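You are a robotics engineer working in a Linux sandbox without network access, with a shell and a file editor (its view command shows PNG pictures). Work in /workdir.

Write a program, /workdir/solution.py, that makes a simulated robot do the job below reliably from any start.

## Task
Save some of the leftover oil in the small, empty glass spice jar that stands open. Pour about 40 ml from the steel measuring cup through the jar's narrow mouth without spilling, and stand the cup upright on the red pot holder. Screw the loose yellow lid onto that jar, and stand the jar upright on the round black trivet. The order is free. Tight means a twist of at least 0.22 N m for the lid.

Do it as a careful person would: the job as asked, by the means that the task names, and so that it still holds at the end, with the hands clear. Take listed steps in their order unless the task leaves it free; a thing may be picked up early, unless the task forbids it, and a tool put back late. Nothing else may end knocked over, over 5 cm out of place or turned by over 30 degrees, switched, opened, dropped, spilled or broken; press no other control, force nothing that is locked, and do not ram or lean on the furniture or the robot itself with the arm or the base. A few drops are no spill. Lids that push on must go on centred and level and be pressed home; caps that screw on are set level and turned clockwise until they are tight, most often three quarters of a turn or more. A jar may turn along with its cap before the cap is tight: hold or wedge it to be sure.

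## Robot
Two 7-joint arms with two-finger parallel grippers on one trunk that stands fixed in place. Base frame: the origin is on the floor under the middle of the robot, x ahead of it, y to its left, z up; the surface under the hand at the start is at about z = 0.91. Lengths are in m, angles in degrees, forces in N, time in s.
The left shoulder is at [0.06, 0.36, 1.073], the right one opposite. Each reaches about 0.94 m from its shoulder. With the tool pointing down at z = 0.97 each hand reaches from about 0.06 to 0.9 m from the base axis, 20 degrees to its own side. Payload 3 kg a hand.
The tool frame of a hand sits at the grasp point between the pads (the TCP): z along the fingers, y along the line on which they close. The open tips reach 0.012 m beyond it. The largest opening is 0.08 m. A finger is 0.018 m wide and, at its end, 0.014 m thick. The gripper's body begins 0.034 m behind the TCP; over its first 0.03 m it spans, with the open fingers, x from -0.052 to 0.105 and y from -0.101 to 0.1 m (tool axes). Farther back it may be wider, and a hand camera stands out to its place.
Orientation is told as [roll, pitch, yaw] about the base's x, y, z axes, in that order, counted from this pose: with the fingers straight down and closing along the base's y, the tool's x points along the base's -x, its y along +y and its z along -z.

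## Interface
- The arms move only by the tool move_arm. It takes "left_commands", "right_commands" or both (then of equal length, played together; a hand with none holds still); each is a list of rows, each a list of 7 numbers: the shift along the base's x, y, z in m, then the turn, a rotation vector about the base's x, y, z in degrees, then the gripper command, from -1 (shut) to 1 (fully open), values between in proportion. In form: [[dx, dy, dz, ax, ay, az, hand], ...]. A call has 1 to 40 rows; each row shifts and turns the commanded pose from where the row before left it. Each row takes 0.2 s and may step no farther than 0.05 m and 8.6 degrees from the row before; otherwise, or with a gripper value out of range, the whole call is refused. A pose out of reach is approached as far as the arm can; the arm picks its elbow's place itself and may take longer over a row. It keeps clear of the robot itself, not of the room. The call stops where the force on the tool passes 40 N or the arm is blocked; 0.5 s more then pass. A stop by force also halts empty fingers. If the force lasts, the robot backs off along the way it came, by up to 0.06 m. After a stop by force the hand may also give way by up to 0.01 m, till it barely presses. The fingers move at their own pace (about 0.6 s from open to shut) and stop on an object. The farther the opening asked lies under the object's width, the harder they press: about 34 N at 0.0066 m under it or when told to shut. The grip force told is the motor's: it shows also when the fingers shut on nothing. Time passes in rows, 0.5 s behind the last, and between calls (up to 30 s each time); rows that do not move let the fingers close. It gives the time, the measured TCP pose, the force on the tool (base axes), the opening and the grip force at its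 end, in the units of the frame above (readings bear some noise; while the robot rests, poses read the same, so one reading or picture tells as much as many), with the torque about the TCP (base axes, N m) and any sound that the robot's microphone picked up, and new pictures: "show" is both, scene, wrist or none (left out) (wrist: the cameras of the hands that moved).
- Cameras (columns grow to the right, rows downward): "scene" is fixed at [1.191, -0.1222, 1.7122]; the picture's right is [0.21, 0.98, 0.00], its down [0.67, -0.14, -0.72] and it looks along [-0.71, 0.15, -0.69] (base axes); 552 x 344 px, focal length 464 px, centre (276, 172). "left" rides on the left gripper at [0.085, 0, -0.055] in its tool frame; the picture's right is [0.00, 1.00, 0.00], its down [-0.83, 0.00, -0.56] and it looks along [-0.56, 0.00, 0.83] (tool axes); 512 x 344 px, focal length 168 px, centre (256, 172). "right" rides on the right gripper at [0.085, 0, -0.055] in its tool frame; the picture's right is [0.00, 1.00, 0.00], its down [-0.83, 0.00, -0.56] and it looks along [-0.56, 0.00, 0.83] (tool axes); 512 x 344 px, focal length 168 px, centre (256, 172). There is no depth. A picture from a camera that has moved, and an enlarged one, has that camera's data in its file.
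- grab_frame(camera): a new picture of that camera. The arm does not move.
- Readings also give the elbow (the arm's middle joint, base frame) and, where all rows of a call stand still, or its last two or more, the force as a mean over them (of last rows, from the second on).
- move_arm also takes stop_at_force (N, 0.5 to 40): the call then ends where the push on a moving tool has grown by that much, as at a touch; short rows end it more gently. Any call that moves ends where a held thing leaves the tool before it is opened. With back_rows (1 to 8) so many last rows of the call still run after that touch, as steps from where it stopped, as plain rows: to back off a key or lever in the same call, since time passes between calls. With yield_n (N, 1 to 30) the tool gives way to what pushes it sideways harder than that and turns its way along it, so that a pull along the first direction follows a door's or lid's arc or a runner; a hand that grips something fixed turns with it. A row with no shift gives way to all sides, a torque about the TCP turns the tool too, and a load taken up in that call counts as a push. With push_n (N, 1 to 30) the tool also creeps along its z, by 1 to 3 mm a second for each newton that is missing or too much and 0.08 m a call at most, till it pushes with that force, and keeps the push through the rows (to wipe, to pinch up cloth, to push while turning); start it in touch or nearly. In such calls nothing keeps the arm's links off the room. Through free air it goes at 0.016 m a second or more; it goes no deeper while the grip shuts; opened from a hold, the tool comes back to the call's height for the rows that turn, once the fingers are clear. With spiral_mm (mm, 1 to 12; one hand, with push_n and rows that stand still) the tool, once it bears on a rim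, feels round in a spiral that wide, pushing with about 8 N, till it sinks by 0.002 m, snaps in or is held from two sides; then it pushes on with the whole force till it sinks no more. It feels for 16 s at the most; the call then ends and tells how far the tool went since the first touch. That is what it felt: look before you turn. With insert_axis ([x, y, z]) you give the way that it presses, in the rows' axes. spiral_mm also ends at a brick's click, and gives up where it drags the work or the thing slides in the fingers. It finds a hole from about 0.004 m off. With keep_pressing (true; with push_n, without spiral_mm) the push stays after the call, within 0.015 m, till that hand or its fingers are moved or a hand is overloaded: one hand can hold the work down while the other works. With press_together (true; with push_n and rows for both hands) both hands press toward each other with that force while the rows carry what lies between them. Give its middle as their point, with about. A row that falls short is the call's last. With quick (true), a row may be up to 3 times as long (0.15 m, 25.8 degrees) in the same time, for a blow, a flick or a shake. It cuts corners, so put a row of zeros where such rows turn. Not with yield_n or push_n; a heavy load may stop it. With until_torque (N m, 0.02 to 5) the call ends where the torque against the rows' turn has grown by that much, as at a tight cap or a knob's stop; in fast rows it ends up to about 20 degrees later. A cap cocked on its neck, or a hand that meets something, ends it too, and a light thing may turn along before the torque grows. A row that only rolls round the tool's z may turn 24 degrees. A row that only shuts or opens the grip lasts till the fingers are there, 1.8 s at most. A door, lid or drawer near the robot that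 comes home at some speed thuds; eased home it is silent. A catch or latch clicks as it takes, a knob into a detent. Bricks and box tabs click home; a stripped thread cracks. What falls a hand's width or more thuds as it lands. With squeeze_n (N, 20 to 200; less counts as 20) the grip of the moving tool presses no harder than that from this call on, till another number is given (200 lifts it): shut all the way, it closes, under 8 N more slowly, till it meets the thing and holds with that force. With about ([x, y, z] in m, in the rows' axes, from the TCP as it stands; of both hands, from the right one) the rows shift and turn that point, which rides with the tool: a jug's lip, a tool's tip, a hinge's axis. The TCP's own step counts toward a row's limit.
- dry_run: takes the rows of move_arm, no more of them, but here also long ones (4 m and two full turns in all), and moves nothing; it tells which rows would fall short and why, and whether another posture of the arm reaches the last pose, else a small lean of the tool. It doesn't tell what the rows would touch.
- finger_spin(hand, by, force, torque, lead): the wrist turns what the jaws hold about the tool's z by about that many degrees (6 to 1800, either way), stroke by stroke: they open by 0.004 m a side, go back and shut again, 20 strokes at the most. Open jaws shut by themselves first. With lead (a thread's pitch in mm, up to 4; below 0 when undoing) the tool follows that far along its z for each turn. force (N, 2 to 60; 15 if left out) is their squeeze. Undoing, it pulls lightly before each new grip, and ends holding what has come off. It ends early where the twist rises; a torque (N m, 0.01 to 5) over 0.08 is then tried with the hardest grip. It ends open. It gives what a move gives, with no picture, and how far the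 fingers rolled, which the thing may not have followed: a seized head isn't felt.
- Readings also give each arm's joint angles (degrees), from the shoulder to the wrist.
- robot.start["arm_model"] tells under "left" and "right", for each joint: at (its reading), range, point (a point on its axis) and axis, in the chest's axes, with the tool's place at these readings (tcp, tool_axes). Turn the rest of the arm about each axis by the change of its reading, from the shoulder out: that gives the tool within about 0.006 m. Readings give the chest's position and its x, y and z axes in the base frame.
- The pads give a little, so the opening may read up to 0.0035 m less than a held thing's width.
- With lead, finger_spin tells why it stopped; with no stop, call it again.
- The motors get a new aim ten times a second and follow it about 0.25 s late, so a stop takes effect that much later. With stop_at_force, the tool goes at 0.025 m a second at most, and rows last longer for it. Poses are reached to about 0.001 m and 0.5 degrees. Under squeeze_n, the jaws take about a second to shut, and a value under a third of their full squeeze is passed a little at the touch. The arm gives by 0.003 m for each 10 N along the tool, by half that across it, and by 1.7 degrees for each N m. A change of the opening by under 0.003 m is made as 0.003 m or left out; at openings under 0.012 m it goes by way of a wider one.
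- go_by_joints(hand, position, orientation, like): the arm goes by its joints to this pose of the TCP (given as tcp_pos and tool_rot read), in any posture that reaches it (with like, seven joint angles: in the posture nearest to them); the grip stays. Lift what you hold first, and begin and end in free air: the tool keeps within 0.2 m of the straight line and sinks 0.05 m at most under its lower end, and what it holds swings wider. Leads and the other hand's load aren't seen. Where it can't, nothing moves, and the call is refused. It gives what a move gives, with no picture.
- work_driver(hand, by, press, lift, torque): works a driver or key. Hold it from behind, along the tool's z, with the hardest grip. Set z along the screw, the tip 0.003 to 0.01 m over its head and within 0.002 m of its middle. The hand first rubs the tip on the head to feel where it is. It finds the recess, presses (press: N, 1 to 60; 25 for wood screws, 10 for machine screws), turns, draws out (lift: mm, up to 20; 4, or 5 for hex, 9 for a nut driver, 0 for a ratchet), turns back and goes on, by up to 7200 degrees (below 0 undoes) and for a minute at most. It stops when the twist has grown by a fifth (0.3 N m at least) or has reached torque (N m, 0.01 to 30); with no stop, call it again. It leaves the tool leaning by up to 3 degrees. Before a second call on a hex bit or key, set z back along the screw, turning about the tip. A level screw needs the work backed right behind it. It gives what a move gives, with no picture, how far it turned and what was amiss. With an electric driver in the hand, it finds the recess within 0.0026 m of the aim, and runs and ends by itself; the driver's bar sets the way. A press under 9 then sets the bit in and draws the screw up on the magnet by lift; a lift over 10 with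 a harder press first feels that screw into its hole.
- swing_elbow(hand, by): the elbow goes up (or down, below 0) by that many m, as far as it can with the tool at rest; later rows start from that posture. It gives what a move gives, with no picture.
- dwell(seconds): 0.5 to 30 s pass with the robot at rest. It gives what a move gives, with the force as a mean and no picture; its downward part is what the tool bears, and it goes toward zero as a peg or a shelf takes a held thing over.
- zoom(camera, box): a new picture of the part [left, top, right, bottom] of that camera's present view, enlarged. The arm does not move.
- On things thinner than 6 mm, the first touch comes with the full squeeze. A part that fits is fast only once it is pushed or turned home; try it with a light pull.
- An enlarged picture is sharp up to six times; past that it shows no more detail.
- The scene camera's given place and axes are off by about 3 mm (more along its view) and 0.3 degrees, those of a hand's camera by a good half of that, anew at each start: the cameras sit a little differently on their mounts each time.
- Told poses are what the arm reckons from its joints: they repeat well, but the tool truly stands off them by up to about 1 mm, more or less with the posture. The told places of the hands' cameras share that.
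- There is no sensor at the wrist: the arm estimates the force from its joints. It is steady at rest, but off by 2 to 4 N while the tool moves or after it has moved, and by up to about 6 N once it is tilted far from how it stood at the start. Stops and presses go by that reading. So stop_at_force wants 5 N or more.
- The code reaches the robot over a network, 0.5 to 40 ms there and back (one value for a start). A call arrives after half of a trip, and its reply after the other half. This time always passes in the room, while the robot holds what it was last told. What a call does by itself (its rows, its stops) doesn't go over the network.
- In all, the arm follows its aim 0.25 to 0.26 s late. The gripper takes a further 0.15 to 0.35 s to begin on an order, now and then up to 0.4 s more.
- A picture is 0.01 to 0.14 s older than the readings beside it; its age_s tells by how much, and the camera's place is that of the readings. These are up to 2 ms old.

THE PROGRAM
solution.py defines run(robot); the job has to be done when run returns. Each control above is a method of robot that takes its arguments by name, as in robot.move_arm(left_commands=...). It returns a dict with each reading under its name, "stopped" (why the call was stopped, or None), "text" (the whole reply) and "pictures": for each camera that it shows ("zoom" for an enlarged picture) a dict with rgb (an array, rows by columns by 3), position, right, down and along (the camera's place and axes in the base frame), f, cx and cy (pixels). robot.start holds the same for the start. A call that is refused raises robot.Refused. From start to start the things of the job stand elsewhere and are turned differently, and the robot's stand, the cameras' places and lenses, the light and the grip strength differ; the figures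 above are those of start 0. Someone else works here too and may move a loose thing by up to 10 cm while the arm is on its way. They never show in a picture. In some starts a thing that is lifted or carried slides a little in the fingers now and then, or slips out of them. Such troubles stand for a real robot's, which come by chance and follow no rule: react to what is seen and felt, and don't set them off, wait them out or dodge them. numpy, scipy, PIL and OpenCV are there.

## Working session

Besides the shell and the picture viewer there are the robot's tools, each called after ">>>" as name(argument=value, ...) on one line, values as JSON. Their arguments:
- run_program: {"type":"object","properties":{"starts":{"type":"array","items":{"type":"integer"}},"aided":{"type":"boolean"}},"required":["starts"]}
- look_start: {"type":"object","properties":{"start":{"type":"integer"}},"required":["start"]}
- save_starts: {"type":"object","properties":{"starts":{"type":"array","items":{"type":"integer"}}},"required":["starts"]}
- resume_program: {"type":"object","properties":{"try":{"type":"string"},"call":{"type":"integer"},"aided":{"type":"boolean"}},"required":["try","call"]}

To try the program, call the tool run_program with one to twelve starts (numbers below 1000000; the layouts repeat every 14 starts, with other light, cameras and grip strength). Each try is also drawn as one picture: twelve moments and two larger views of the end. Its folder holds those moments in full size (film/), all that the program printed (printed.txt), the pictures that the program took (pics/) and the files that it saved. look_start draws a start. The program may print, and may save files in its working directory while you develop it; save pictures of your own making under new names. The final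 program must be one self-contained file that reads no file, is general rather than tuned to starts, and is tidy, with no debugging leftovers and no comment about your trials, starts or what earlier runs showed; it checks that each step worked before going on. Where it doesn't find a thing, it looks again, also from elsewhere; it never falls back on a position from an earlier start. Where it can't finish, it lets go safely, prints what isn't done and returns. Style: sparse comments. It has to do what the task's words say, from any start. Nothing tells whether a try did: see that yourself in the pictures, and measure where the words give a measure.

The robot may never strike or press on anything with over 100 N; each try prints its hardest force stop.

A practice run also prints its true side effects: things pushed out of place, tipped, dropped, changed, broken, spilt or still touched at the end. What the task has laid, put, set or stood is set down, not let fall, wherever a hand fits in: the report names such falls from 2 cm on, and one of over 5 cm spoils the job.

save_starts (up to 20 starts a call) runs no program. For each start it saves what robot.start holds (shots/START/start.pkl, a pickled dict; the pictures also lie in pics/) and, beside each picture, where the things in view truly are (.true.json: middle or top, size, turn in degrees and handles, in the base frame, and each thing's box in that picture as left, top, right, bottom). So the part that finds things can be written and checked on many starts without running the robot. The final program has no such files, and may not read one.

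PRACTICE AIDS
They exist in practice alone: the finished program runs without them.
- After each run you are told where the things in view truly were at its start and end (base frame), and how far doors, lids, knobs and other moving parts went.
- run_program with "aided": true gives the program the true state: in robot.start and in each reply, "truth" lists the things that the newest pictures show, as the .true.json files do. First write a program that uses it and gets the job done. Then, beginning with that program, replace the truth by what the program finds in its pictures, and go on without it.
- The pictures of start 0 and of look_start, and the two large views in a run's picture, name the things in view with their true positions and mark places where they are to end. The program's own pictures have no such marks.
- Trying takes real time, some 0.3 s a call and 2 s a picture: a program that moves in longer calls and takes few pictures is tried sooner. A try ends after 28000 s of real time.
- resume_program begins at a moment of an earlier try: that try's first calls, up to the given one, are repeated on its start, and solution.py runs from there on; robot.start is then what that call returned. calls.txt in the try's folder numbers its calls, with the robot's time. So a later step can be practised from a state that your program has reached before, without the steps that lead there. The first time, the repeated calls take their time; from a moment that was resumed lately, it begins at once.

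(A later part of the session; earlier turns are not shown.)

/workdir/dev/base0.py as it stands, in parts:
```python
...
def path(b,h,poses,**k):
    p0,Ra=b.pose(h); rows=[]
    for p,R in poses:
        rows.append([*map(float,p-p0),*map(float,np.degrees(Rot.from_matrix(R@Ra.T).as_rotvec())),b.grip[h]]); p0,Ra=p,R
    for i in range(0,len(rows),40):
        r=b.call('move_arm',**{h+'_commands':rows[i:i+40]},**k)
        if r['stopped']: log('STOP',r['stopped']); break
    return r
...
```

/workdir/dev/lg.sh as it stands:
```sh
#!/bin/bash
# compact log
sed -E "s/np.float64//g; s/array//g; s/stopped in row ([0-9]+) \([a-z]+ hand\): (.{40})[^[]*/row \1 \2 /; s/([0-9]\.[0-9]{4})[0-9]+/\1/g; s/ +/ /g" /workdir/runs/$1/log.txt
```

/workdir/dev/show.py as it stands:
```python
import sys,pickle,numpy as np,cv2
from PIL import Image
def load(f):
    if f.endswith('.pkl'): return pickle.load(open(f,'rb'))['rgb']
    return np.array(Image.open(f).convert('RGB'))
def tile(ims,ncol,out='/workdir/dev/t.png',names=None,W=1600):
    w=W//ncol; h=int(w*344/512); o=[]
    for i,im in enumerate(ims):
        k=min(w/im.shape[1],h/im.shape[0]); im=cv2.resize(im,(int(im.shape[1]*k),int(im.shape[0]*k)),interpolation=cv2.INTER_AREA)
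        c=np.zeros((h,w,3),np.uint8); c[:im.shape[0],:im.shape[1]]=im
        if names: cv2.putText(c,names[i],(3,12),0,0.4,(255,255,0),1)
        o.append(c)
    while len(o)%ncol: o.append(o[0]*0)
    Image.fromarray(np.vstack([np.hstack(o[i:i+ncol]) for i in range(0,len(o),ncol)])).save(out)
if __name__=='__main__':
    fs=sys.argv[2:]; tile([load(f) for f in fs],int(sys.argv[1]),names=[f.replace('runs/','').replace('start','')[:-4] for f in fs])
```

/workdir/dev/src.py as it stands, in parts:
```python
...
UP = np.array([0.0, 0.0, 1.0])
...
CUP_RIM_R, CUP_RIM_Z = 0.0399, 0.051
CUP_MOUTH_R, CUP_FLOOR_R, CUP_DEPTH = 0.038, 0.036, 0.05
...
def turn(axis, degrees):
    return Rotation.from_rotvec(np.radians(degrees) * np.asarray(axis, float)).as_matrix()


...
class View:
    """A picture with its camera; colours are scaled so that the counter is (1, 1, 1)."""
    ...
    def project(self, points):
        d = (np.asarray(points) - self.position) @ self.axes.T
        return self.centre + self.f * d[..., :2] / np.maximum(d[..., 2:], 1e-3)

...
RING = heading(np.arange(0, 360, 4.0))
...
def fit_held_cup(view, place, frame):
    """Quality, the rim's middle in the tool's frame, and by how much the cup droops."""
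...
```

```bash
cd /workdir; for s in $(seq 200 211); do echo "=== $s" $(bash dev/lg.sh 033_start$s | grep -E "fit_jar_oil" | cut -c1-220); done; bash dev/lg.sh 033_start207 | grep -vE "roll|swing" | awk '/>> take_lid/{f=1} f' | cut -c1-230 | head -150
```

```text
=== 200 fit_jar_oil [] -> (0.7749, (40.7150))
=== 201 fit_jar_oil [] -> (0.7644, (40.2061))
=== 202 fit_jar_oil [] -> (0.7916, (45.2954))
=== 203 fit_jar_oil [] -> (0.7257, (39.1882))
=== 204 fit_jar_oil [] -> (0.7458, (40.2061))
=== 205 fit_jar_oil [] -> (0.8183, (39.1882))
=== 206 fit_jar_oil [] -> (0.7954, (41.2239))
=== 207 fit_jar_oil [] -> (0.8347, (40.2061))
=== 208 fit_jar_oil [] -> (0.7596, (39.6971))
=== 209 fit_jar_oil [] -> (0.6997, (38.1703))
=== 210 fit_jar_oil [] -> (0.7699, (39.1882))
=== 211 fit_jar_oil [] -> (0.7967, (40.7150))
>> take_lid ['lid']
[042] t=358 look left take_lid at [0.5703 0.1195 1.0241] yaw -46 q [ 17 5 8 119 0 55 -20] elb [0.16 0.32 1.38] {}
 fit_lid [] -> (0.9289, ([0.5695, 0.1193, 0.91 ]))
 . left lower [0.9595] {} at [0.5696 0.1189 0.9599] yaw -45.7 w 0.0801 g 0.0 F [-0.3 1.3 1.7] Tz -0.18 -0.13 t=362
[043] t=363 look left take_lid at [0.5693 0.1188 0.9589] yaw -46 q [ 17 10 8 122 -2 46 -18] elb [0.19 0.31 1.37] {}
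 fit_lid [] -> (0.9199, ([0.5693, 0.1195, 0.91 ]))
 . left lower [0.9245] {} at [0.5692 0.1195 0.9254] yaw -45.7 w 0.0801 g 0.0 F [ 0.1 -0.9 2.5] Tz -0.01 -0.14 t=366
 . left open_to [0.0] {} at [0.5692 0.1195 0.9253] yaw -45.7 w 0.0382 g 36.1 F [ 0.2 -0.9 2.3] Tz 0.02 -0.15 t=367
>> set_lid_on []
 !! left move_arm row 5 the held thing left the tool; the comman ['stopped in row 5 (left hand): the held thing left the tool; the commanded pose is now the measured one'] [0.5687 0.1191 1.0483] 0.0
TROUBLE stopped in row 5 (left hand): the held thing left the tool
>> let_go []
 . right open_to [0.08] {} at [ 0.3301 -0.5201 1.3004] yaw 75.0 w 0.0801 g 0.1 F [-0.7 0.7 1.1] Tz -0.01 -0.07 t=369
 . left open_to [0.08] {} at [0.5687 0.1191 1.0487] yaw -45.7 w 0.0801 g 0.0 F [-1.9 0.3 0.5] Tz -0.01 -0.07 t=372
>> find ['jar']
[044] t=383 look left inspect at [0.6257 0.0862 1.1101] yaw -183 q [ 23 12 2 96 0 71 -157] elb [0.2 0.3 1.36] {}
 fit_jar [0.04] -> (0.9580, ([0.7112, 0.0808, 0.91 ]))
<< find [0.7112 0.0808 0.91 ]
>> find ['lid']
[045] t=385 look left inspect at [0.4844 0.1247 1.1098] yaw -183 q [ 24 -12 4 126 1 65 -155] elb [0.07 0.35 1.4 ] {}
 fit_lid [0.04] -> (0.0207, ([0.5283, 0.1375, 0.91 ]))
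[046] t=387 look left inspect at [0.4438 0.1419 1.11 ] yaw -183 q [ 24 -20 4 134 1 65 -155] elb [0.03 0.37 1.4 ] {}
 fit_lid [0.04] -> (0.0579, ([0.4921, 0.0951, 0.91 ]))
[047] t=388 look left guesses at [0.4438 0.1419 1.11 ] yaw -183 q [ 24 -20 4 134 1 65 -155] elb [0.03 0.37 1.4 ] {}
 candidates ['lid'] -> [(0.6027, ([0.4925, 0.08 ])), (0.0129, ([0.56 , 0.2475])), (0.0097, ([0.48 , 0.205]))]
[048] t=390 look left inspect at [0.4072 0.0855 1.1101] yaw -183 q [ 28 -20 9 133 3 66 -148] elb [0.02 0.36 1.4 ] {}
 fit_lid [0.04] -> (0.7398, ([0.4972, 0.084 , 0.91 ]))
<< find [0.4972 0.084 0.91 ]
>> make_room []
>> take_lid ['lid']
[049] t=394 look left take_lid at [0.4971 0.0845 1.0246] yaw -182 q [ 25 -2 7 128 0 53 -149] elb [0.12 0.32 1.39] {}
 fit_lid [] -> (0.7853, ([0.4954, 0.0843, 0.91 ]))
 . left lower [0.9595] {} at [0.4952 0.0842 0.959 ] yaw -181.9 w 0.0801 g 0.0 F [0.4 1.6 1. ] Tz -0.09 -0.08 t=398
[050] t=399 look left take_lid at [0.4953 0.0841 0.9593] yaw -182 q [ 25 3 7 132 0 44 -149] elb [0.15 0.31 1.38] {}
 fit_lid [] -> (0.7356, ([0.495 , 0.0844, 0.91 ]))
 . left lower [0.9245] {} at [0.495 0.0849 0.9244] yaw -181.9 w 0.0801 g 0.1 F [-1.1 -1.1 0.5] Tz 0.11 -0.05 t=401
 . left open_to [0.0] {} at [0.4949 0.0844 0.9243] yaw -181.9 w 0.0382 g 35.5 F [0.6 0.2 0. ] Tz 0.04 -0.07 t=403
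>> set_lid_on []
>> see_held_lid []
[051] t=414 look left see_held_lid at [0.7119 0.0814 1.0499] yaw 42 q [ 31 30 -11 78 6 71 62] elb [0.27 0.25 1.3 ] {}
 fit_lid [0.01] -> (0.6715, ([0.7105, 0.0803, 1.0367]))
<< see_held_lid [0.0018 0.0001 0.0132]
[052] t=415 look left set_lid_on at [0.7119 0.0814 1.0499] yaw 42 q [ 31 30 -11 78 6 71 62] elb [0.27 0.25 1.3 ] {}
 fit_jar [] -> (0.7465, ([0.7112, 0.0808, 0.91 ]))
 !! left move_arm row 7 the force on the tool changed by as much [] [0.715 0.0846 1.028 ] 0.0382
TROUBLE the lid does not go over the jar's neck
>> let_go []
>> put_lid_back []
 !! left move_arm row 6 the force on the tool changed by as much [] [0.4947 0.0845 0.9245] 0.0382
 . left lower [0.9195] {'force': 5} at [0.4947 0.0845 0.9245] yaw 37.6 w 0.0382 g 36.0 F [-0.8 0.9 3.1] Tz 0.06 -0.04 t=432
 . right open_to [0.08] {} at [ 0.3301 -0.5203 1.3006] yaw 75.0 w 0.0801 g 0.1 F [-1.3 0.9 1.2] Tz 0.08 -0.06 t=432
 . left open_to [0.08] {} at [0.4947 0.0845 0.9245] yaw 37.6 w 0.0801 g 0.0 F [-0.8 0.8 2.9] Tz 0.05 -0.07 t=434
>> find ['jar']
[053] t=449 look left inspect at [0.6257 0.0857 1.1105] yaw -183 q [ 24 12 1 96 0 71 -157] elb [0.2 0.3 1.36] {}
 fit_jar [0.04] -> (0.9685, ([0.7111, 0.081 , 0.91 ]))
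<< find [0.7111 0.081 0.91 ]
>> find ['lid']
[054] t=454 look left inspect at [0.4103 0.0888 1.1095] yaw -183 q [ 39 -19 -1 133 0 65 -144] elb [0.04 0.38 1.4 ] {}
 fit_lid [0.04] -> (0.7304, ([0.4934, 0.0827, 0.91 ]))
<< find [0.4934 0.0827 0.91 ]
>> make_room []
>> take_lid ['lid']
[055] t=458 look left take_lid at [0.4937 0.0826 1.0246] yaw -182 q [ 37 -2 -4 128 0 53 -149] elb [0.12 0.32 1.39] {}
 fit_lid [] -> (0.7789, ([0.4913, 0.0829, 0.91 ]))
 . left lower [0.9595] {} at [0.4909 0.0832 0.9594] yaw -182.5 w 0.0801 g 0.2 F [-1.8 -0.3 1.5] Tz 0.11 0.06 t=462
[056] t=462 look left take_lid at [0.491 0.0833 0.9596] yaw -182 q [ 36 2 -4 133 0 44 -150] elb [0.14 0.31 1.38] {}
 fit_lid [] -> (0.7196, ([0.4909, 0.083 , 0.91 ]))
 . left lower [0.9245] {} at [0.4911 0.0827 0.9246] yaw -182.5 w 0.0801 g 0.0 F [0.4 0.4 0.4] Tz 0.07 0.04 t=465
 . left open_to [0.0] {} at [0.491 0.0827 0.9243] yaw -182.5 w 0.0382 g 36.4 F [0.2 0.4 0.4] Tz 0.11 0.04 t=467
>> set_lid_on []
>> see_held_lid []
[057] t=477 look left see_held_lid at [0.7107 0.0806 1.0498] yaw 42 q [ 38 31 -20 79 10 71 59] elb [0.26 0.24 1.3 ] {}
 fit_lid [0.01] -> (0.7140, ([0.7104, 0.0802, 1.0362]))
<< see_held_lid [ 0.0005 -0.0001 0.0136]
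[058] t=478 look left set_lid_on at [0.7107 0.0806 1.0497] yaw 42 q [ 38 31 -20 79 10 71 59] elb [0.26 0.24 1.3 ] {}
 fit_jar [] -> (0.7558, ([0.7109, 0.0809, 0.91 ]))
 !! left move_arm row 8 the force on the tool changed by as much [] [0.7128 0.0821 1.0257] 0.0382
TROUBLE the lid does not go over the jar's neck
>> let_go []
>> put_lid_back []
 !! left move_arm row 6 the force on the tool changed by as much [] [0.4913 0.0824 0.9243] 0.0382
 . left lower [0.9195] {'force': 5} at [0.4913 0.0824 0.9243] yaw 37.6 w 0.0382 g 36.0 F [ 0.4 -1.5 2. ] Tz 0.13 0.03 t=497
 . right open_to [0.08] {} at [ 0.3303 -0.52 1.3006] yaw 75.0 w 0.0801 g 0.0 F [-1.4 0.8 0.2] Tz 0.14 0.02 t=498
 . left open_to [0.08] {} at [0.4913 0.0824 0.9243] yaw 37.6 w 0.0801 g 0.1 F [ 0.4 -1.8 1.3] Tz 0.14 0.02 t=500
>> find ['jar']
[059] t=515 look left inspect at [0.6265 0.0865 1.1096] yaw -183 q [ 21 12 4 96 -1 70 -156] elb [0.2 0.3 1.36] {}
 fit_jar [0.04] -> (0.9930, ([0.7103, 0.0807, 0.91 ]))
<< find [0.7103 0.0807 0.91 ]
>> find ['lid']
[060] t=520 look left inspect at [0.4066 0.0872 1.1102] yaw -183 q [ 39 -20 -1 134 0 66 -144] elb [0.04 0.38 1.4 ] {}
 fit_lid [0.04] -> (0.7468, ([0.4902, 0.0807, 0.91 ]))
<< find [0.4902 0.0807 0.91 ]
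>> make_room []
>> take_lid ['lid']
[061] t=524 look left take_lid at [0.4901 0.0804 1.0243] yaw -183 q [ 37 -2 -4 129 0 53 -150] elb [0.12 0.32 1.39] {}
 fit_lid [] -> (0.7583, ([0.488, 0.081, 0.91 ]))
 . left lower [0.9595] {} at [0.4876 0.0805 0.9599] yaw -183.1 w 0.0801 g 0.1 F [0.1 1.1 0.8] Tz 0.04 0.0 t=527
[062] t=528 look left take_lid at [0.4875 0.0805 0.9601] yaw -183 q [ 36 2 -3 133 0 44 -149] elb [0.14 0.31 1.38] {}
 fit_lid [] -> (0.7084, ([0.4875, 0.0811, 0.91 ]))
 . left lower [0.9245] {} at [0.4877 0.0818 0.9237] yaw -183.1 w 0.0801 g 0.1 F [ 0.5 -0.8 1.8] Tz -0.02 0.01 t=531
 . left open_to [0.0] {} at [0.4876 0.0818 0.9238] yaw -183.1 w 0.0381 g 35.8 F [ 0.6 -0.8 1.8] Tz 0.0 0.0 t=533
>> set_lid_on []
 !! left move_arm row 19 the held thing left the tool; the comman ['stopped in row 19 (left hand): the held thing left the tool; the commanded pose is now the measured one'] [0.6093 0.0808 1.0808] 0.0281
TROUBLE stopped in row 19 (left hand): the held thing left the tool
>> let_go []
 . right open_to [0.08] {} at [ 0.3303 -0.5202 1.3005] yaw 75.0 w 0.0801 g 0.0 F [-1.4 0.6 1.1] Tz -0.01 0.08 t=539
 . left open_to [0.08] {} at [0.6094 0.0806 1.0807] yaw -59.7 w 0.0801 g 0.0 F [-1.1 0.5 3.1] Tz -0.05 0.06 t=542
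>> find ['jar']
[063] t=552 look left inspect at [0.6254 0.0843 1.1098] yaw -183 q [ 22 12 3 95 0 71 -156] elb [0.2 0.3 1.36] {}
 fit_jar [0.04] -> (0.9712, ([0.7104, 0.0803, 0.91 ]))
<< find [0.7104 0.0803 0.91 ]
>> find ['lid']
[064] t=558 look left inspect at [0.4024 0.0858 1.1098] yaw -183 q [ 39 -20 0 134 0 66 -144] elb [0.04 0.38 1.4 ] {}
 fit_lid [0.04] -> (0.0590, ([0.4511, 0.0556, 0.91 ]))
[065] t=560 look left inspect at [0.3663 0.0598 1.11 ] yaw -183 q [ 41 -22 2 136 1 66 -139] elb [0.02 0.39 1.4 ] {}
 fit_lid [0.04] -> (0.0581, ([0.4161, 0.0272, 0.91 ]))
[066] t=561 look left guesses at [0.3663 0.0598 1.11 ] yaw -183 q [ 41 -22 2 136 1 66 -139] elb [0.02 0.39 1.4 ] {}
 candidates ['lid'] -> [(0.0471, ([ 0.4075, -0.0025])), (0.0397, ([0.3875, 0.0975])), (0.0145, ([0.365 , 0.0425]))]
[067] t=563 look left inspect at [0.3227 0.0023 1.1102] yaw -183 q [ 44 -19 8 133 3 66 -132] elb [0.03 0.37 1.4 ] {}
 fit_lid [0.04] -> (0.0602, ([0.4112, 0.006 , 0.91 ]))
[068] t=565 look left inspect at [0.3263 0.0109 1.11 ] yaw -183 q [ 44 -20 7 134 2 66 -133] elb [0.03 0.38 1.4 ] {}
 fit_lid [0.04] -> (0.0543, ([ 0.4118, -0. , 0.91 ]))
[069] t=572 look left guesses at [0.4508 0.1999 1.2993] yaw -0 q [ 20 -22 1 108 0 94 21] elb [0.02 0.37 1.4 ] {}
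[070] t=576 look left guesses at [ 0.5198 -0.0203 1.3005] yaw 0 q [41 11 -2 70 0 98 39] elb [0.17 0.27 1.37] {}
 candidates ['lid'] -> [(0.9692, ([0.6025, 0.0775])), (0.3429, ([0.735 , 0.0775])), (0.0734, ([0.2875, 0.225 ]))]
[071] t=583 look left inspect at [0.5186 0.0891 1.1097] yaw -188 q [ 33 -4 -3 117 0 66 -157] elb [0.11 0.33 1.39] {}
 fit_lid [0.04] -> (0.9325, ([0.6061, 0.0787, 0.91 ]))
<< find [0.6061 0.0787 0.91 ]
>> make_room []
>> take_lid ['lid']
[072] t=591 look left take_lid at [0.6059 0.0789 1.0249] yaw 3 q [ 37 13 -10 107 3 58 27] elb [0.19 0.28 1.36] {}
 fit_lid [] -> (0.9273, ([0.6059, 0.0784, 0.91 ]))
 . left lower [0.9595] {} at [0.6065 0.0782 0.9591] yaw 2.7 w 0.0801 g 0.0 F [-0.3 -0.1 2.4] Tz 0.01 0.09 t=595
[073] t=596 look left take_lid at [0.6065 0.0782 0.9594] yaw 3 q [ 36 18 -9 111 4 50 27] elb [0.21 0.27 1.35] {}
 fit_lid [] -> (0.9299, ([0.6063, 0.0788, 0.91 ]))
 . left lower [0.9245] {} at [0.6062 0.0784 0.925 ] yaw 2.7 w 0.0801 g 0.1 F [-0.5 1.7 1.4] Tz -0.02 0.12 t=599
 . left open_to [0.0] {} at [0.6063 0.0784 0.9248] yaw 2.7 w 0.0379 g 35.4 F [-0.5 1.7 1.3] Tz -0.03 0.12 t=600
>> set_lid_on []
>> see_held_lid []
[074] t=605 look left see_held_lid at [0.7099 0.0806 1.049 ] yaw 42 q [ 35 31 -16 79 8 71 60] elb [0.26 0.24 1.3 ] {}
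 fit_lid [0.01] -> (0.6900, ([0.7099, 0.0803, 1.0346]))
<< see_held_lid [ 0.0003 -0.0002 0.0144]
[075] t=606 look left set_lid_on at [0.7099 0.0806 1.049 ] yaw 42 q [ 35 31 -16 79 8 71 60] elb [0.26 0.24 1.3 ] {}
 fit_jar [] -> (0.7771, ([0.7105, 0.0801, 0.91 ]))
 !! left move_arm row 3 the force on the tool changed by as much [] [0.7105 0.0806 1.0133] 0.0379
 . left lower [1.0064] {'force': 5} at [0.7105 0.0806 1.0133] yaw 41.7 w 0.0379 g 36.6 F [0.3 0.1 3.6] Tz 0.08 0.07 t=616
>> start_thread []
>> tighten []
>> see_held_lid []
[076] t=640 look left see_held_lid at [0.56 0.1506 1.1308] yaw 5 q [ 11 -3 10 113 0 69 26] elb [0.12 0.33 1.39] {}
```

```bash
cd /workdir; python dev/show.py 3 runs/033_start207/045_*.pkl runs/033_start207/048_*.pkl runs/033_start207/050_*.pkl runs/033_start207/051_*.pkl runs/033_start207/071_*.pkl runs/033_start207/074_*.pkl; cp dev/t.png dev/t2.png; python dev/show.py 3 runs/033_start205/009_*.pkl runs/033_start205/011_*.pkl runs/033_start205/014_*.pkl runs/033_start205/016_*.pkl runs/033_start205/019_*.pkl runs/033_start205/023_*.pkl; bash dev/lg.sh 033_start205 | grep -E "fit_cup_oil" | tr '\n' ' ' | cut -c1-1500; echo;  bash dev/lg.sh 033_start202 | grep -E "fit_cup_oil|fit_held|>> tip|fit_jar|IN_JAR" | cut -c1-150
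```

```text
 fit_cup_oil [] -> (0.1149, (54.2886))  fit_cup_oil [] -> (0.1160, (58.9362))  fit_cup_oil [] -> (0.3819, (46.3301))  fit_cup_oil [] -> (0.3821, (47.6776))  fit_cup_oil [] -> (0.4033, (47.5564))  fit_cup_oil [] -> (0.3723, (47.1166))  fit_cup_oil [] -> (0.3623, (47.0025))  fit_cup_oil [] -> (0.3527, (47.7360))  fit_cup_oil [] -> (0.3385, (44.2758))  fit_cup_oil [] -> (0.3261, (41.0838))  fit_cup_oil [] -> (0.3287, (36.8441))  fit_cup_oil [] -> (0.3073, (34.0661))  fit_cup_oil [] -> (0.2903, (29.4755))  fit_cup_oil [] -> (0.2811, (27.7653))  fit_cup_oil [] -> (0.2910, (26.1549))  fit_cup_oil [] -> (0.2545, (21.3920))  fit_cup_oil [] -> (0.2662, (19.6048))  fit_cup_oil [] -> (0.2603, (16.6521))  fit_cup_oil [] -> (0.2770, (16.0136))  fit_cup_oil [] -> (0.2650, (12.8877))  fit_cup_oil [] -> (0.2473, (11.3661))  fit_cup_oil [] -> (0.2206, (9.3528))  fit_cup_oil [] -> (0.2517, (7.7308)) 

 fit_jar [0.04] -> (0.9940, ([0.7176, 0.1701, 0.91 ]))
 fit_jar [0.04] -> (0.9976, ([0.7179, 0.1702, 0.91 ]))
 fit_jar [] -> (0.9330, ([0.7179, 0.1701, 0.91 ]))
 fit_jar [] -> (0.7860, ([0.7182, 0.1701, 0.91 ]))
 fit_jar [0.04] -> (0.9975, ([0.6793, 0.14 , 0.91 ]))
 fit_held_cup [] -> ((0.7968), ([0.0544, 0.0001, 0.0001]), 3.7164)
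 fit_held_cup [] -> ((0.6695), ([0.0542, 0.0006, 0.0131]), 15.8298)
>> tip [11, 1.5]
 fit_held_cup [] -> ((0.6457), ([0.0541, 0.0006, 0.0131]), 16.0692)
 fit_cup_oil [] -> (0.0859, (33.9884))
>> tip [18, 1.5]
 fit_held_cup [] -> ((0.6779), ([0.0555, 0.0005, 0.0137]), 21.0188)
 fit_cup_oil [] -> (0.3252, (46.5056))
>> tip [25, 1.5]
 fit_held_cup [] -> ((0.6128), ([0.0541, 0.0006, 0.0129]), 15.5021)
 fit_cup_oil [] -> (0.3667, (47.0924))
>> tip [32, 1.5]
 fit_held_cup [] -> ((0.6081), ([0.054 , 0.0007, 0.0129]), 15.4127)
 fit_cup_oil [] -> (0.3532, (42.8090))
 fit_jar [] -> (0.7758, ([0.6783, 0.1388, 0.91 ]))
>> tip [39, 1.5]
 fit_held_cup [] -> ((0.5607), ([0.0537, 0.0003, 0.0141]), 16.9129)
 fit_cup_oil [] -> (0.4462, (53.4726))
 fit_jar [] -> (0.8854, ([0.6786, 0.1389, 0.91 ]))
>> tip [46, 1.5]
 fit_held_cup [] -> ((0.7480), ([0.0526, 0.0009, 0.0102]), 13.1980)
 fit_cup_oil [] -> (0.4559, (48.5795))
 fit_jar [] -> (0.8741, ([0.6787, 0.139 , 0.91 ]))
>> tip [(47.7969), 0.05]
 fit_held_cup [] -> ((0.7725), ([0.053 , 0.001 , 0.0107]), 15.1302)
 fit_cup_oil [] -> (0.4686, (41.9675))
 fit_jar [] -> (0.8755, ([0.6786, 0.1391, 0.91 ]))
>> tip [(49.5938), 0.05]
 fit_held_cup [] -> ((0.8004), ([0.0539, 0.0011, 0.0115]), 18.2852)
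 fit_cup_oil [] -> (0.4317, (38.6216))
 fit_jar [] -> (0.8702, ([0.6786, 0.1389, 0.91 ]))
>> tip [(51.3907), 0.05]
 fit_held_cup [] -> ((0.6515), ([0.0532, 0.0017, 0.0127]), 15.4201)
 fit_cup_oil [] -> (0.4356, (35.0277))
 fit_jar [] -> (0.8697, ([0.6783, 0.1394, 0.91 ]))
>> tip [(53.1876), 0.05]
 fit_held_cup [] -> ((0.6514), ([0.0532, 0.0018, 0.0126]), 15.3865)
 fit_cup_oil [] -> (0.4178, (32.7403))
 fit_jar [] -> (0.8915, ([0.6788, 0.1389, 0.91 ]))
>> tip [(54.9845), 0.05]
 fit_held_cup [] -> ((0.5785), ([0.0537, 0.0001, 0.0146]), 17.2881)
 fit_cup_oil [] -> (0.4146, (29.8348))
 fit_jar [] -> (0.8838, ([0.6783, 0.1393, 0.91 ]))
>> tip [(56.7815), 0.05]
 fit_held_cup [] -> ((0.6843), ([0.0534, 0.0018, 0.0126]), 16.0003)
 fit_cup_oil [] -> (0.4215, (24.7074))
 fit_jar [] -> (0.8756, ([0.6785, 0.1391, 0.91 ]))
>> tip [(58.5784), 0.05]
 fit_held_cup [] -> ((0.6852), ([0.0534, 0.0017, 0.0126]), 15.8715)
 fit_cup_oil [] -> (0.4199, (23.0616))
 fit_jar [] -> (0.8736, ([0.6786, 0.1391, 0.91 ]))
>> tip [(60.3753), 0.05]
 fit_held_cup [] -> ((0.5728), ([0.0538, 0.0001, 0.0146]), 17.5136)
 fit_cup_oil [] -> (0.3901, (23.3145))
 fit_jar [] -> (0.8913, ([0.6785, 0.1392, 0.91 ]))
>> tip [(62.1722), 0.05]
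 fit_held_cup [] -> ((0.6924), ([0.0535, 0.0018, 0.0125]), 16.2307)
 fit_cup_oil [] -> (0.3922, (16.9433))
 fit_jar [] -> (0.8877, ([0.6784, 0.1394, 0.91 ]))
>> tip [(63.9691), 0.05]
 fit_held_cup [] -> ((0.6977), ([0.0534, 0.0018, 0.0125]), 15.7538)
 fit_cup_oil [] -> (0.3856, (15.3179))
 fit_jar [] -> (0.8879, ([0.6786, 0.1393, 0.91 ]))
>> tip [(65.7661), 0.05]
 fit_held_cup [] -> ((0.7180), ([0.0536, 0.0018, 0.0125]), 16.1949)
 fit_cup_oil [] -> (0.3808, (12.7934))
 fit_jar [] -> (0.8783, ([0.6786, 0.1392, 0.91 ]))
>> tip [(67.5630), 0.05]
 fit_held_cup [] -> ((0.7178), ([0.0534, 0.0018, 0.0126]), 15.8730)
 fit_cup_oil [] -> (0.3747, (11.5051))
 fit_jar [] -> (0.8549, ([0.6784, 0.1392, 0.91 ]))
>> tip [(69.3599), 0.05]
 fit_held_cup [] -> ((0.5554), ([0.0538, 0.0001, 0.0146]), 17.3382)
 fit_cup_oil [] -> (0.3563, (11.9008))
 fit_jar [] -> (0.8847, ([0.6785, 0.1393, 0.91 ]))
>> tip [(71.1568), 0.05]
 fit_held_cup [] -> ((0.7191), ([0.0536, 0.0018, 0.0126]), 16.2397)
 fit_cup_oil [] -> (0.3548, (7.4272))
 fit_jar [] -> (0.8558, ([0.6783, 0.1394, 0.91 ]))
>> tip [(72.9537), 0.05]
 fit_held_cup [] -> ((0.7180), ([0.0535, 0.0019, 0.0126]), 16.3025)
 fit_cup_oil [] -> (0.3528, (6.7127))
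 fit_jar [] -> (0.8542, ([0.6785, 0.1394, 0.91 ]))
 fit_held_cup [] -> ((0.8202), ([0.0532, 0.0015, 0.0118]), 17.4539)
 fit_held_cup [] -> ((0.7896), ([0.0526, 0.0013, 0.0114]), 15.2202)
IN_JAR by cup 39.4999
 fit_jar [0.04] -> (0.9904, ([0.6792, 0.1401, 0.91 ]))
 fit_jar_oil [] -> (0.7916, (45.2954))
 fit_jar [0.04] -> (0.9898, ([0.6791, 0.14 , 0.91 ]))
 fit_jar [] -> (0.7744, ([0.6783, 0.1401, 0.91 ]))
```

View /workdir/dev/t2.png

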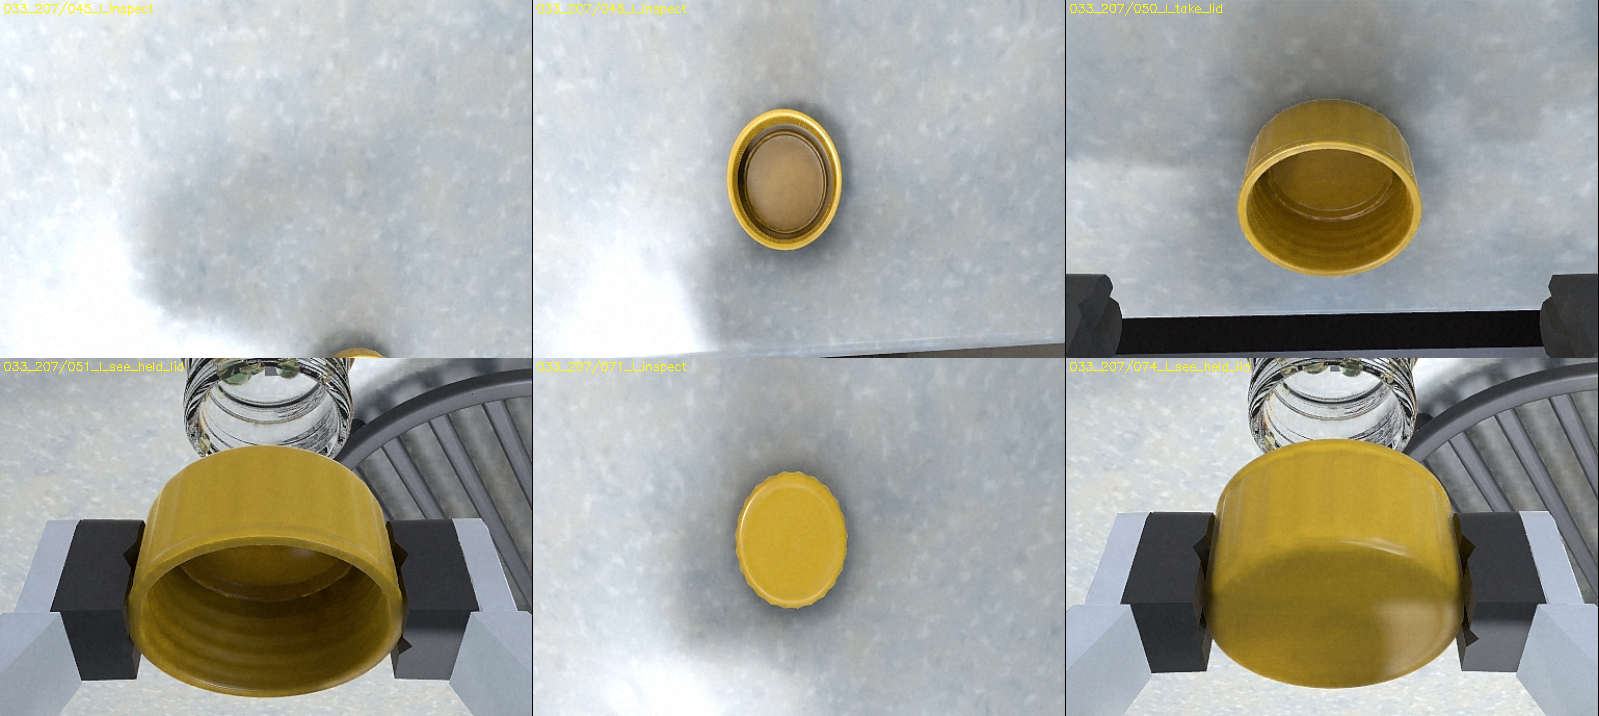

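View /workdir/dev/t.png

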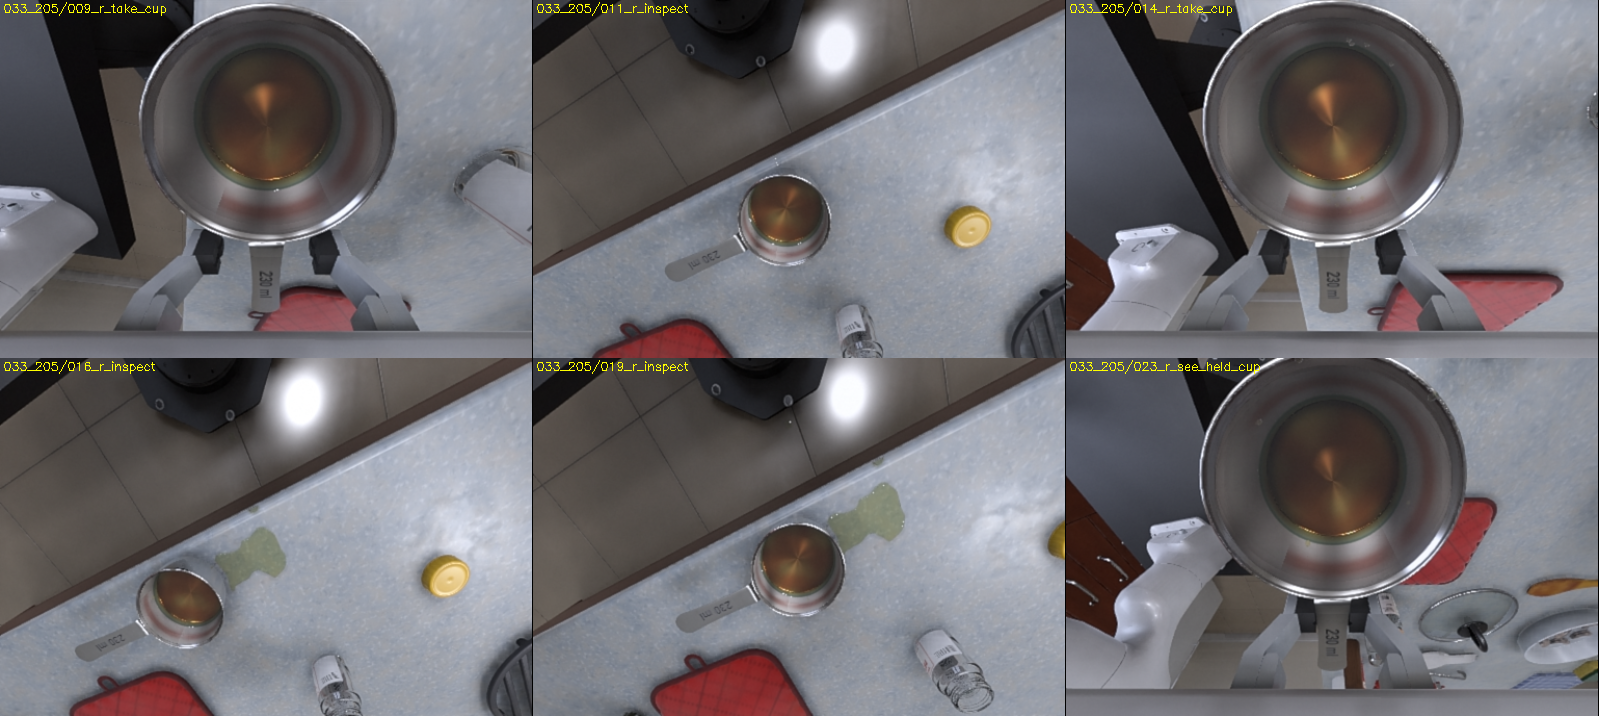

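```bash
cd /workdir; cat dev/show.py; ls runs/033_start202/*held_cup*.pkl | head -30 | tr '\n' ' '; cat dev/theld2.py | head -40; cat dev/kin.py | head -80
```

```text
import sys,pickle,numpy as np,cv2
from PIL import Image
def load(f):
    if f.endswith('.pkl'): return pickle.load(open(f,'rb'))['rgb']
    return np.array(Image.open(f).convert('RGB'))
def tile(ims,ncol,out='/workdir/dev/t.png',names=None,W=1600):
    w=W//ncol; h=int(w*344/512); o=[]
    for i,im in enumerate(ims):
        k=min(w/im.shape[1],h/im.shape[0]); im=cv2.resize(im,(int(im.shape[1]*k),int(im.shape[0]*k)),interpolation=cv2.INTER_AREA)
        c=np.zeros((h,w,3),np.uint8); c[:im.shape[0],:im.shape[1]]=im
        if names: cv2.putText(c,names[i],(3,12),0,0.4,(255,255,0),1)
        o.append(c)
    while len(o)%ncol: o.append(o[0]*0)
    Image.fromarray(np.vstack([np.hstack(o[i:i+ncol]) for i in range(0,len(o),ncol)])).save(out)
if __name__=='__main__':
    fs=sys.argv[2:]; tile([load(f) for f in fs],int(sys.argv[1]),names=[f.replace('runs/','').replace('start','')[:-4] for f in fs])
runs/033_start202/010_r_see_held_cup.pkl runs/033_start202/011_r_see_held_cup.pkl runs/033_start202/012_r_see_held_cup.pkl runs/033_start202/013_r_see_held_cup.pkl runs/033_start202/014_r_see_held_cup.pkl runs/033_start202/015_r_see_held_cup.pkl runs/033_start202/016_r_see_held_cup.pkl runs/033_start202/017_r_see_held_cup.pkl runs/033_start202/018_r_see_held_cup.pkl runs/033_start202/019_r_see_held_cup.pkl runs/033_start202/020_r_see_held_cup.pkl runs/033_start202/021_r_see_held_cup.pkl runs/033_start202/022_r_see_held_cup.pkl runs/033_start202/023_r_see_held_cup.pkl runs/033_start202/024_r_see_held_cup.pkl runs/033_start202/025_r_see_held_cup.pkl runs/033_start202/026_r_see_held_cup.pkl runs/033_start202/027_r_see_held_cup.pkl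 runs/033_start202/028_r_see_held_cup.pkl runs/033_start202/029_r_see_held_cup.pkl runs/033_start202/030_r_see_held_cup.pkl runs/033_start202/031_r_see_held_cup.pkl runs/033_start202/032_r_see_held_cup.pkl runs/033_start202/034_r_see_held_cup.pkl runs/033_start202/035_r_see_held_cup.pkl import sys,glob,pickle,re; sys.path.insert(0,'dev')
from src import *
def LV(f):
    d=pickle.load(open(f,'rb')); return View(d,white=d['white']),d
worst=[]
for r in sys.argv[1:]:
    L=open(r+'/log.txt').read()
    for f in sorted(glob.glob(r+'/*r_see_held_cup.pkl'))[::3]:
        n=f.split('/')[-1][:3]; m=re.search(r'\[%s\].*\n\s+fit_held_cup.*, ([-\d.]+)\)\n'%n,L)
        if not m: continue
        v,d=LV(f); q,rim,droop=fit_held_cup(v,d['place'],d['frame'])
        worst.append((abs(droop-float(m.group(1))),f,round(q,2),round(droop,1),m.group(1)[:5]))
worst.sort(reverse=True); print(len(worst)); print(*worst[:8],sep='\n'); print(sorted(w[2] for w in worst)[:10])
import pickle,numpy as np
from scipy.spatial.transform import Rotation as Rot
R0=np.diag([-1.,1.,-1.])
def rot(axis,deg):
    a=np.array(axis,float); return Rot.from_rotvec(a/np.linalg.norm(a)*np.radians(deg)).as_matrix()
def rpy(r,p,y): return Rot.from_euler('xyz',[r,p,y],degrees=True).as_matrix()@R0
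S=pickle.load(open('/workdir/shots/0/start.pkl','rb'))
def rod(a,t):
    K=np.array([[0,-a[2],a[1]],[a[2],0,-a[0]],[-a[1],a[0],0]]); return np.eye(3)+np.sin(t)*K+(1-np.cos(t))*K@K
class Arm:
    def __init__(s,h):
        m=S['arm_model'][h]; s.q0=np.array(m['at']); s.lim=np.array(m['range']); s.P=np.array(m['point'])+[0,0,1.073]; s.A=np.array(m['axis']); s.A/=np.linalg.norm(s.A,axis=1)[:,None]
        s.t=np.array(m['tcp'])+[0,0,1.073]; s.R=np.array(m['tool_axes']).T
    def fk(s,q):
        R=np.eye(3); t=np.zeros(3); Ps=[]; As=[]
        for i in range(7):
            Ps.append(R@s.P[i]+t); As.append(R@s.A[i])
            Ri=rod(s.A[i],np.radians(q[i]-s.q0[i])); t=t+R@(s.P[i]-Ri@s.P[i]); R=R@Ri
        return R@s.t+t,R@s.R,np.array(Ps),np.array(As)
    def ik(s,p,R,q,it=60,k=0.3):
        q=np.array(q,float); mid=s.lim.mean(1); half=(s.lim[:,1]-s.lim[:,0])/2
        for n in range(it):
            pp,RR,Ps,As=s.fk(q); e=np.r_[p-pp,Rot.from_matrix(R@RR.T).as_rotvec()*0.3]
            J=np.vstack([np.cross(As,pp-Ps).T,As.T*0.3]); Ji=J.T@np.linalg.inv(J@J.T+1e-5*np.eye(6))
            x=(q-mid)/half; g=-k*x**5*(n<it-5)
            dq=np.degrees(Ji@e+(np.eye(7)-Ji@J)@g); dq*=min(1,15/max(abs(dq).max(),1e-9)); q=np.clip(q+dq,s.lim[:,0],s.lim[:,1])
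        return q,np.linalg.norm(e)
    def margin(s,q): return min((q-s.lim[:,0]).min(),(s.lim[:,1]-q).min())
    def track(s,q,poses,k=0.05):
        worst=999;err=0
        for p,R in poses:
            q,e=s.ik(p,R,q,it=12,k=k); worst=min(worst,s.margin(q)); err=max(err,e)
        return q,worst,err
def line(p0,R0_,p1,R1,n=20):
    rv=Rot.from_matrix(R1@R0_.T).as_rotvec()
    return [(np.array(p0)+(np.array(p1)-p0)*t,Rot.from_rotvec(rv*t).as_matrix()@R0_) for t in np.linspace(0,1,n)[1:]]
if __name__=='__main__':
    np.set_printoptions(precision=2,suppress=True,linewidth=150)
    a=Arm('right')
    for g in ([0.56,0.06,1.05],[0.56,0.15,1.05],[0.62,0.1,1.05],[0.5,0.1,1.05]):
      for beta in (0,70,90,110):
        u=np.array([np.cos(np.radians(beta)),np.sin(np.radians(beta)),0]); g=np.array(g)
        p1=g-0.15*u+[0,0,0.1]
        P=line(a.t,a.R,p1,rpy(0,0,beta))+line(p1,rpy(0,0,beta),g-0.1*u,rpy(0,-90,beta))+line(g-0.1*u,rpy(0,-90,beta),g,rpy(0,-90,beta),5)
        q,w,e=a.track(a.q0,P); Ps=a.fk(q)[2]
        print(g,beta,np.round(q),round(w),round(e,4),'wrist',Ps[4],'elbow',Ps[3])
```

```bash
cd /workdir; cat > dev/theld3.py <<'E'
import sys,glob,pickle,re; sys.path.insert(0,'dev')
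from src import *
from show import tile
def LV(f):
    d=pickle.load(open(f,'rb')); return View(d,white=d['white']),d
ims=[];names=[]
for f in sys.argv[1:]:
    v,d=LV(f); q,rim,droop=fit_held_cup(v,d['place'],d['frame'])
    im=cv2.resize(d['rgb'],None,fx=3,fy=3,interpolation=cv2.INTER_CUBIC)
    axes=d['frame']@turn([0,-1,0],droop); mid=d['place']+d['frame']@rim
    for p in v.project(mid+CUP_RIM_R*RING@axes.T): cv2.circle(im,tuple(np.int32(p*3)),2,(255,0,0),-1)
    for p in v.project(mid+(CUP_FLOOR_R*RING+CUP_DEPTH*UP)@axes.T): cv2.circle(im,tuple(np.int32(p*3)),2,(0,255,0),-1)
    ims.append(im[:860,300:1250]); names.append(f'{f[-24:-20]} q{q:.2f} {rim.round(4)} {droop:.1f}')
tile(ims,2,names=names,W=1800)
E
python dev/theld3.py runs/033_start202/0{10,15,18,22}_r_see_held_cup.pkl
```

```text
(no output)
```

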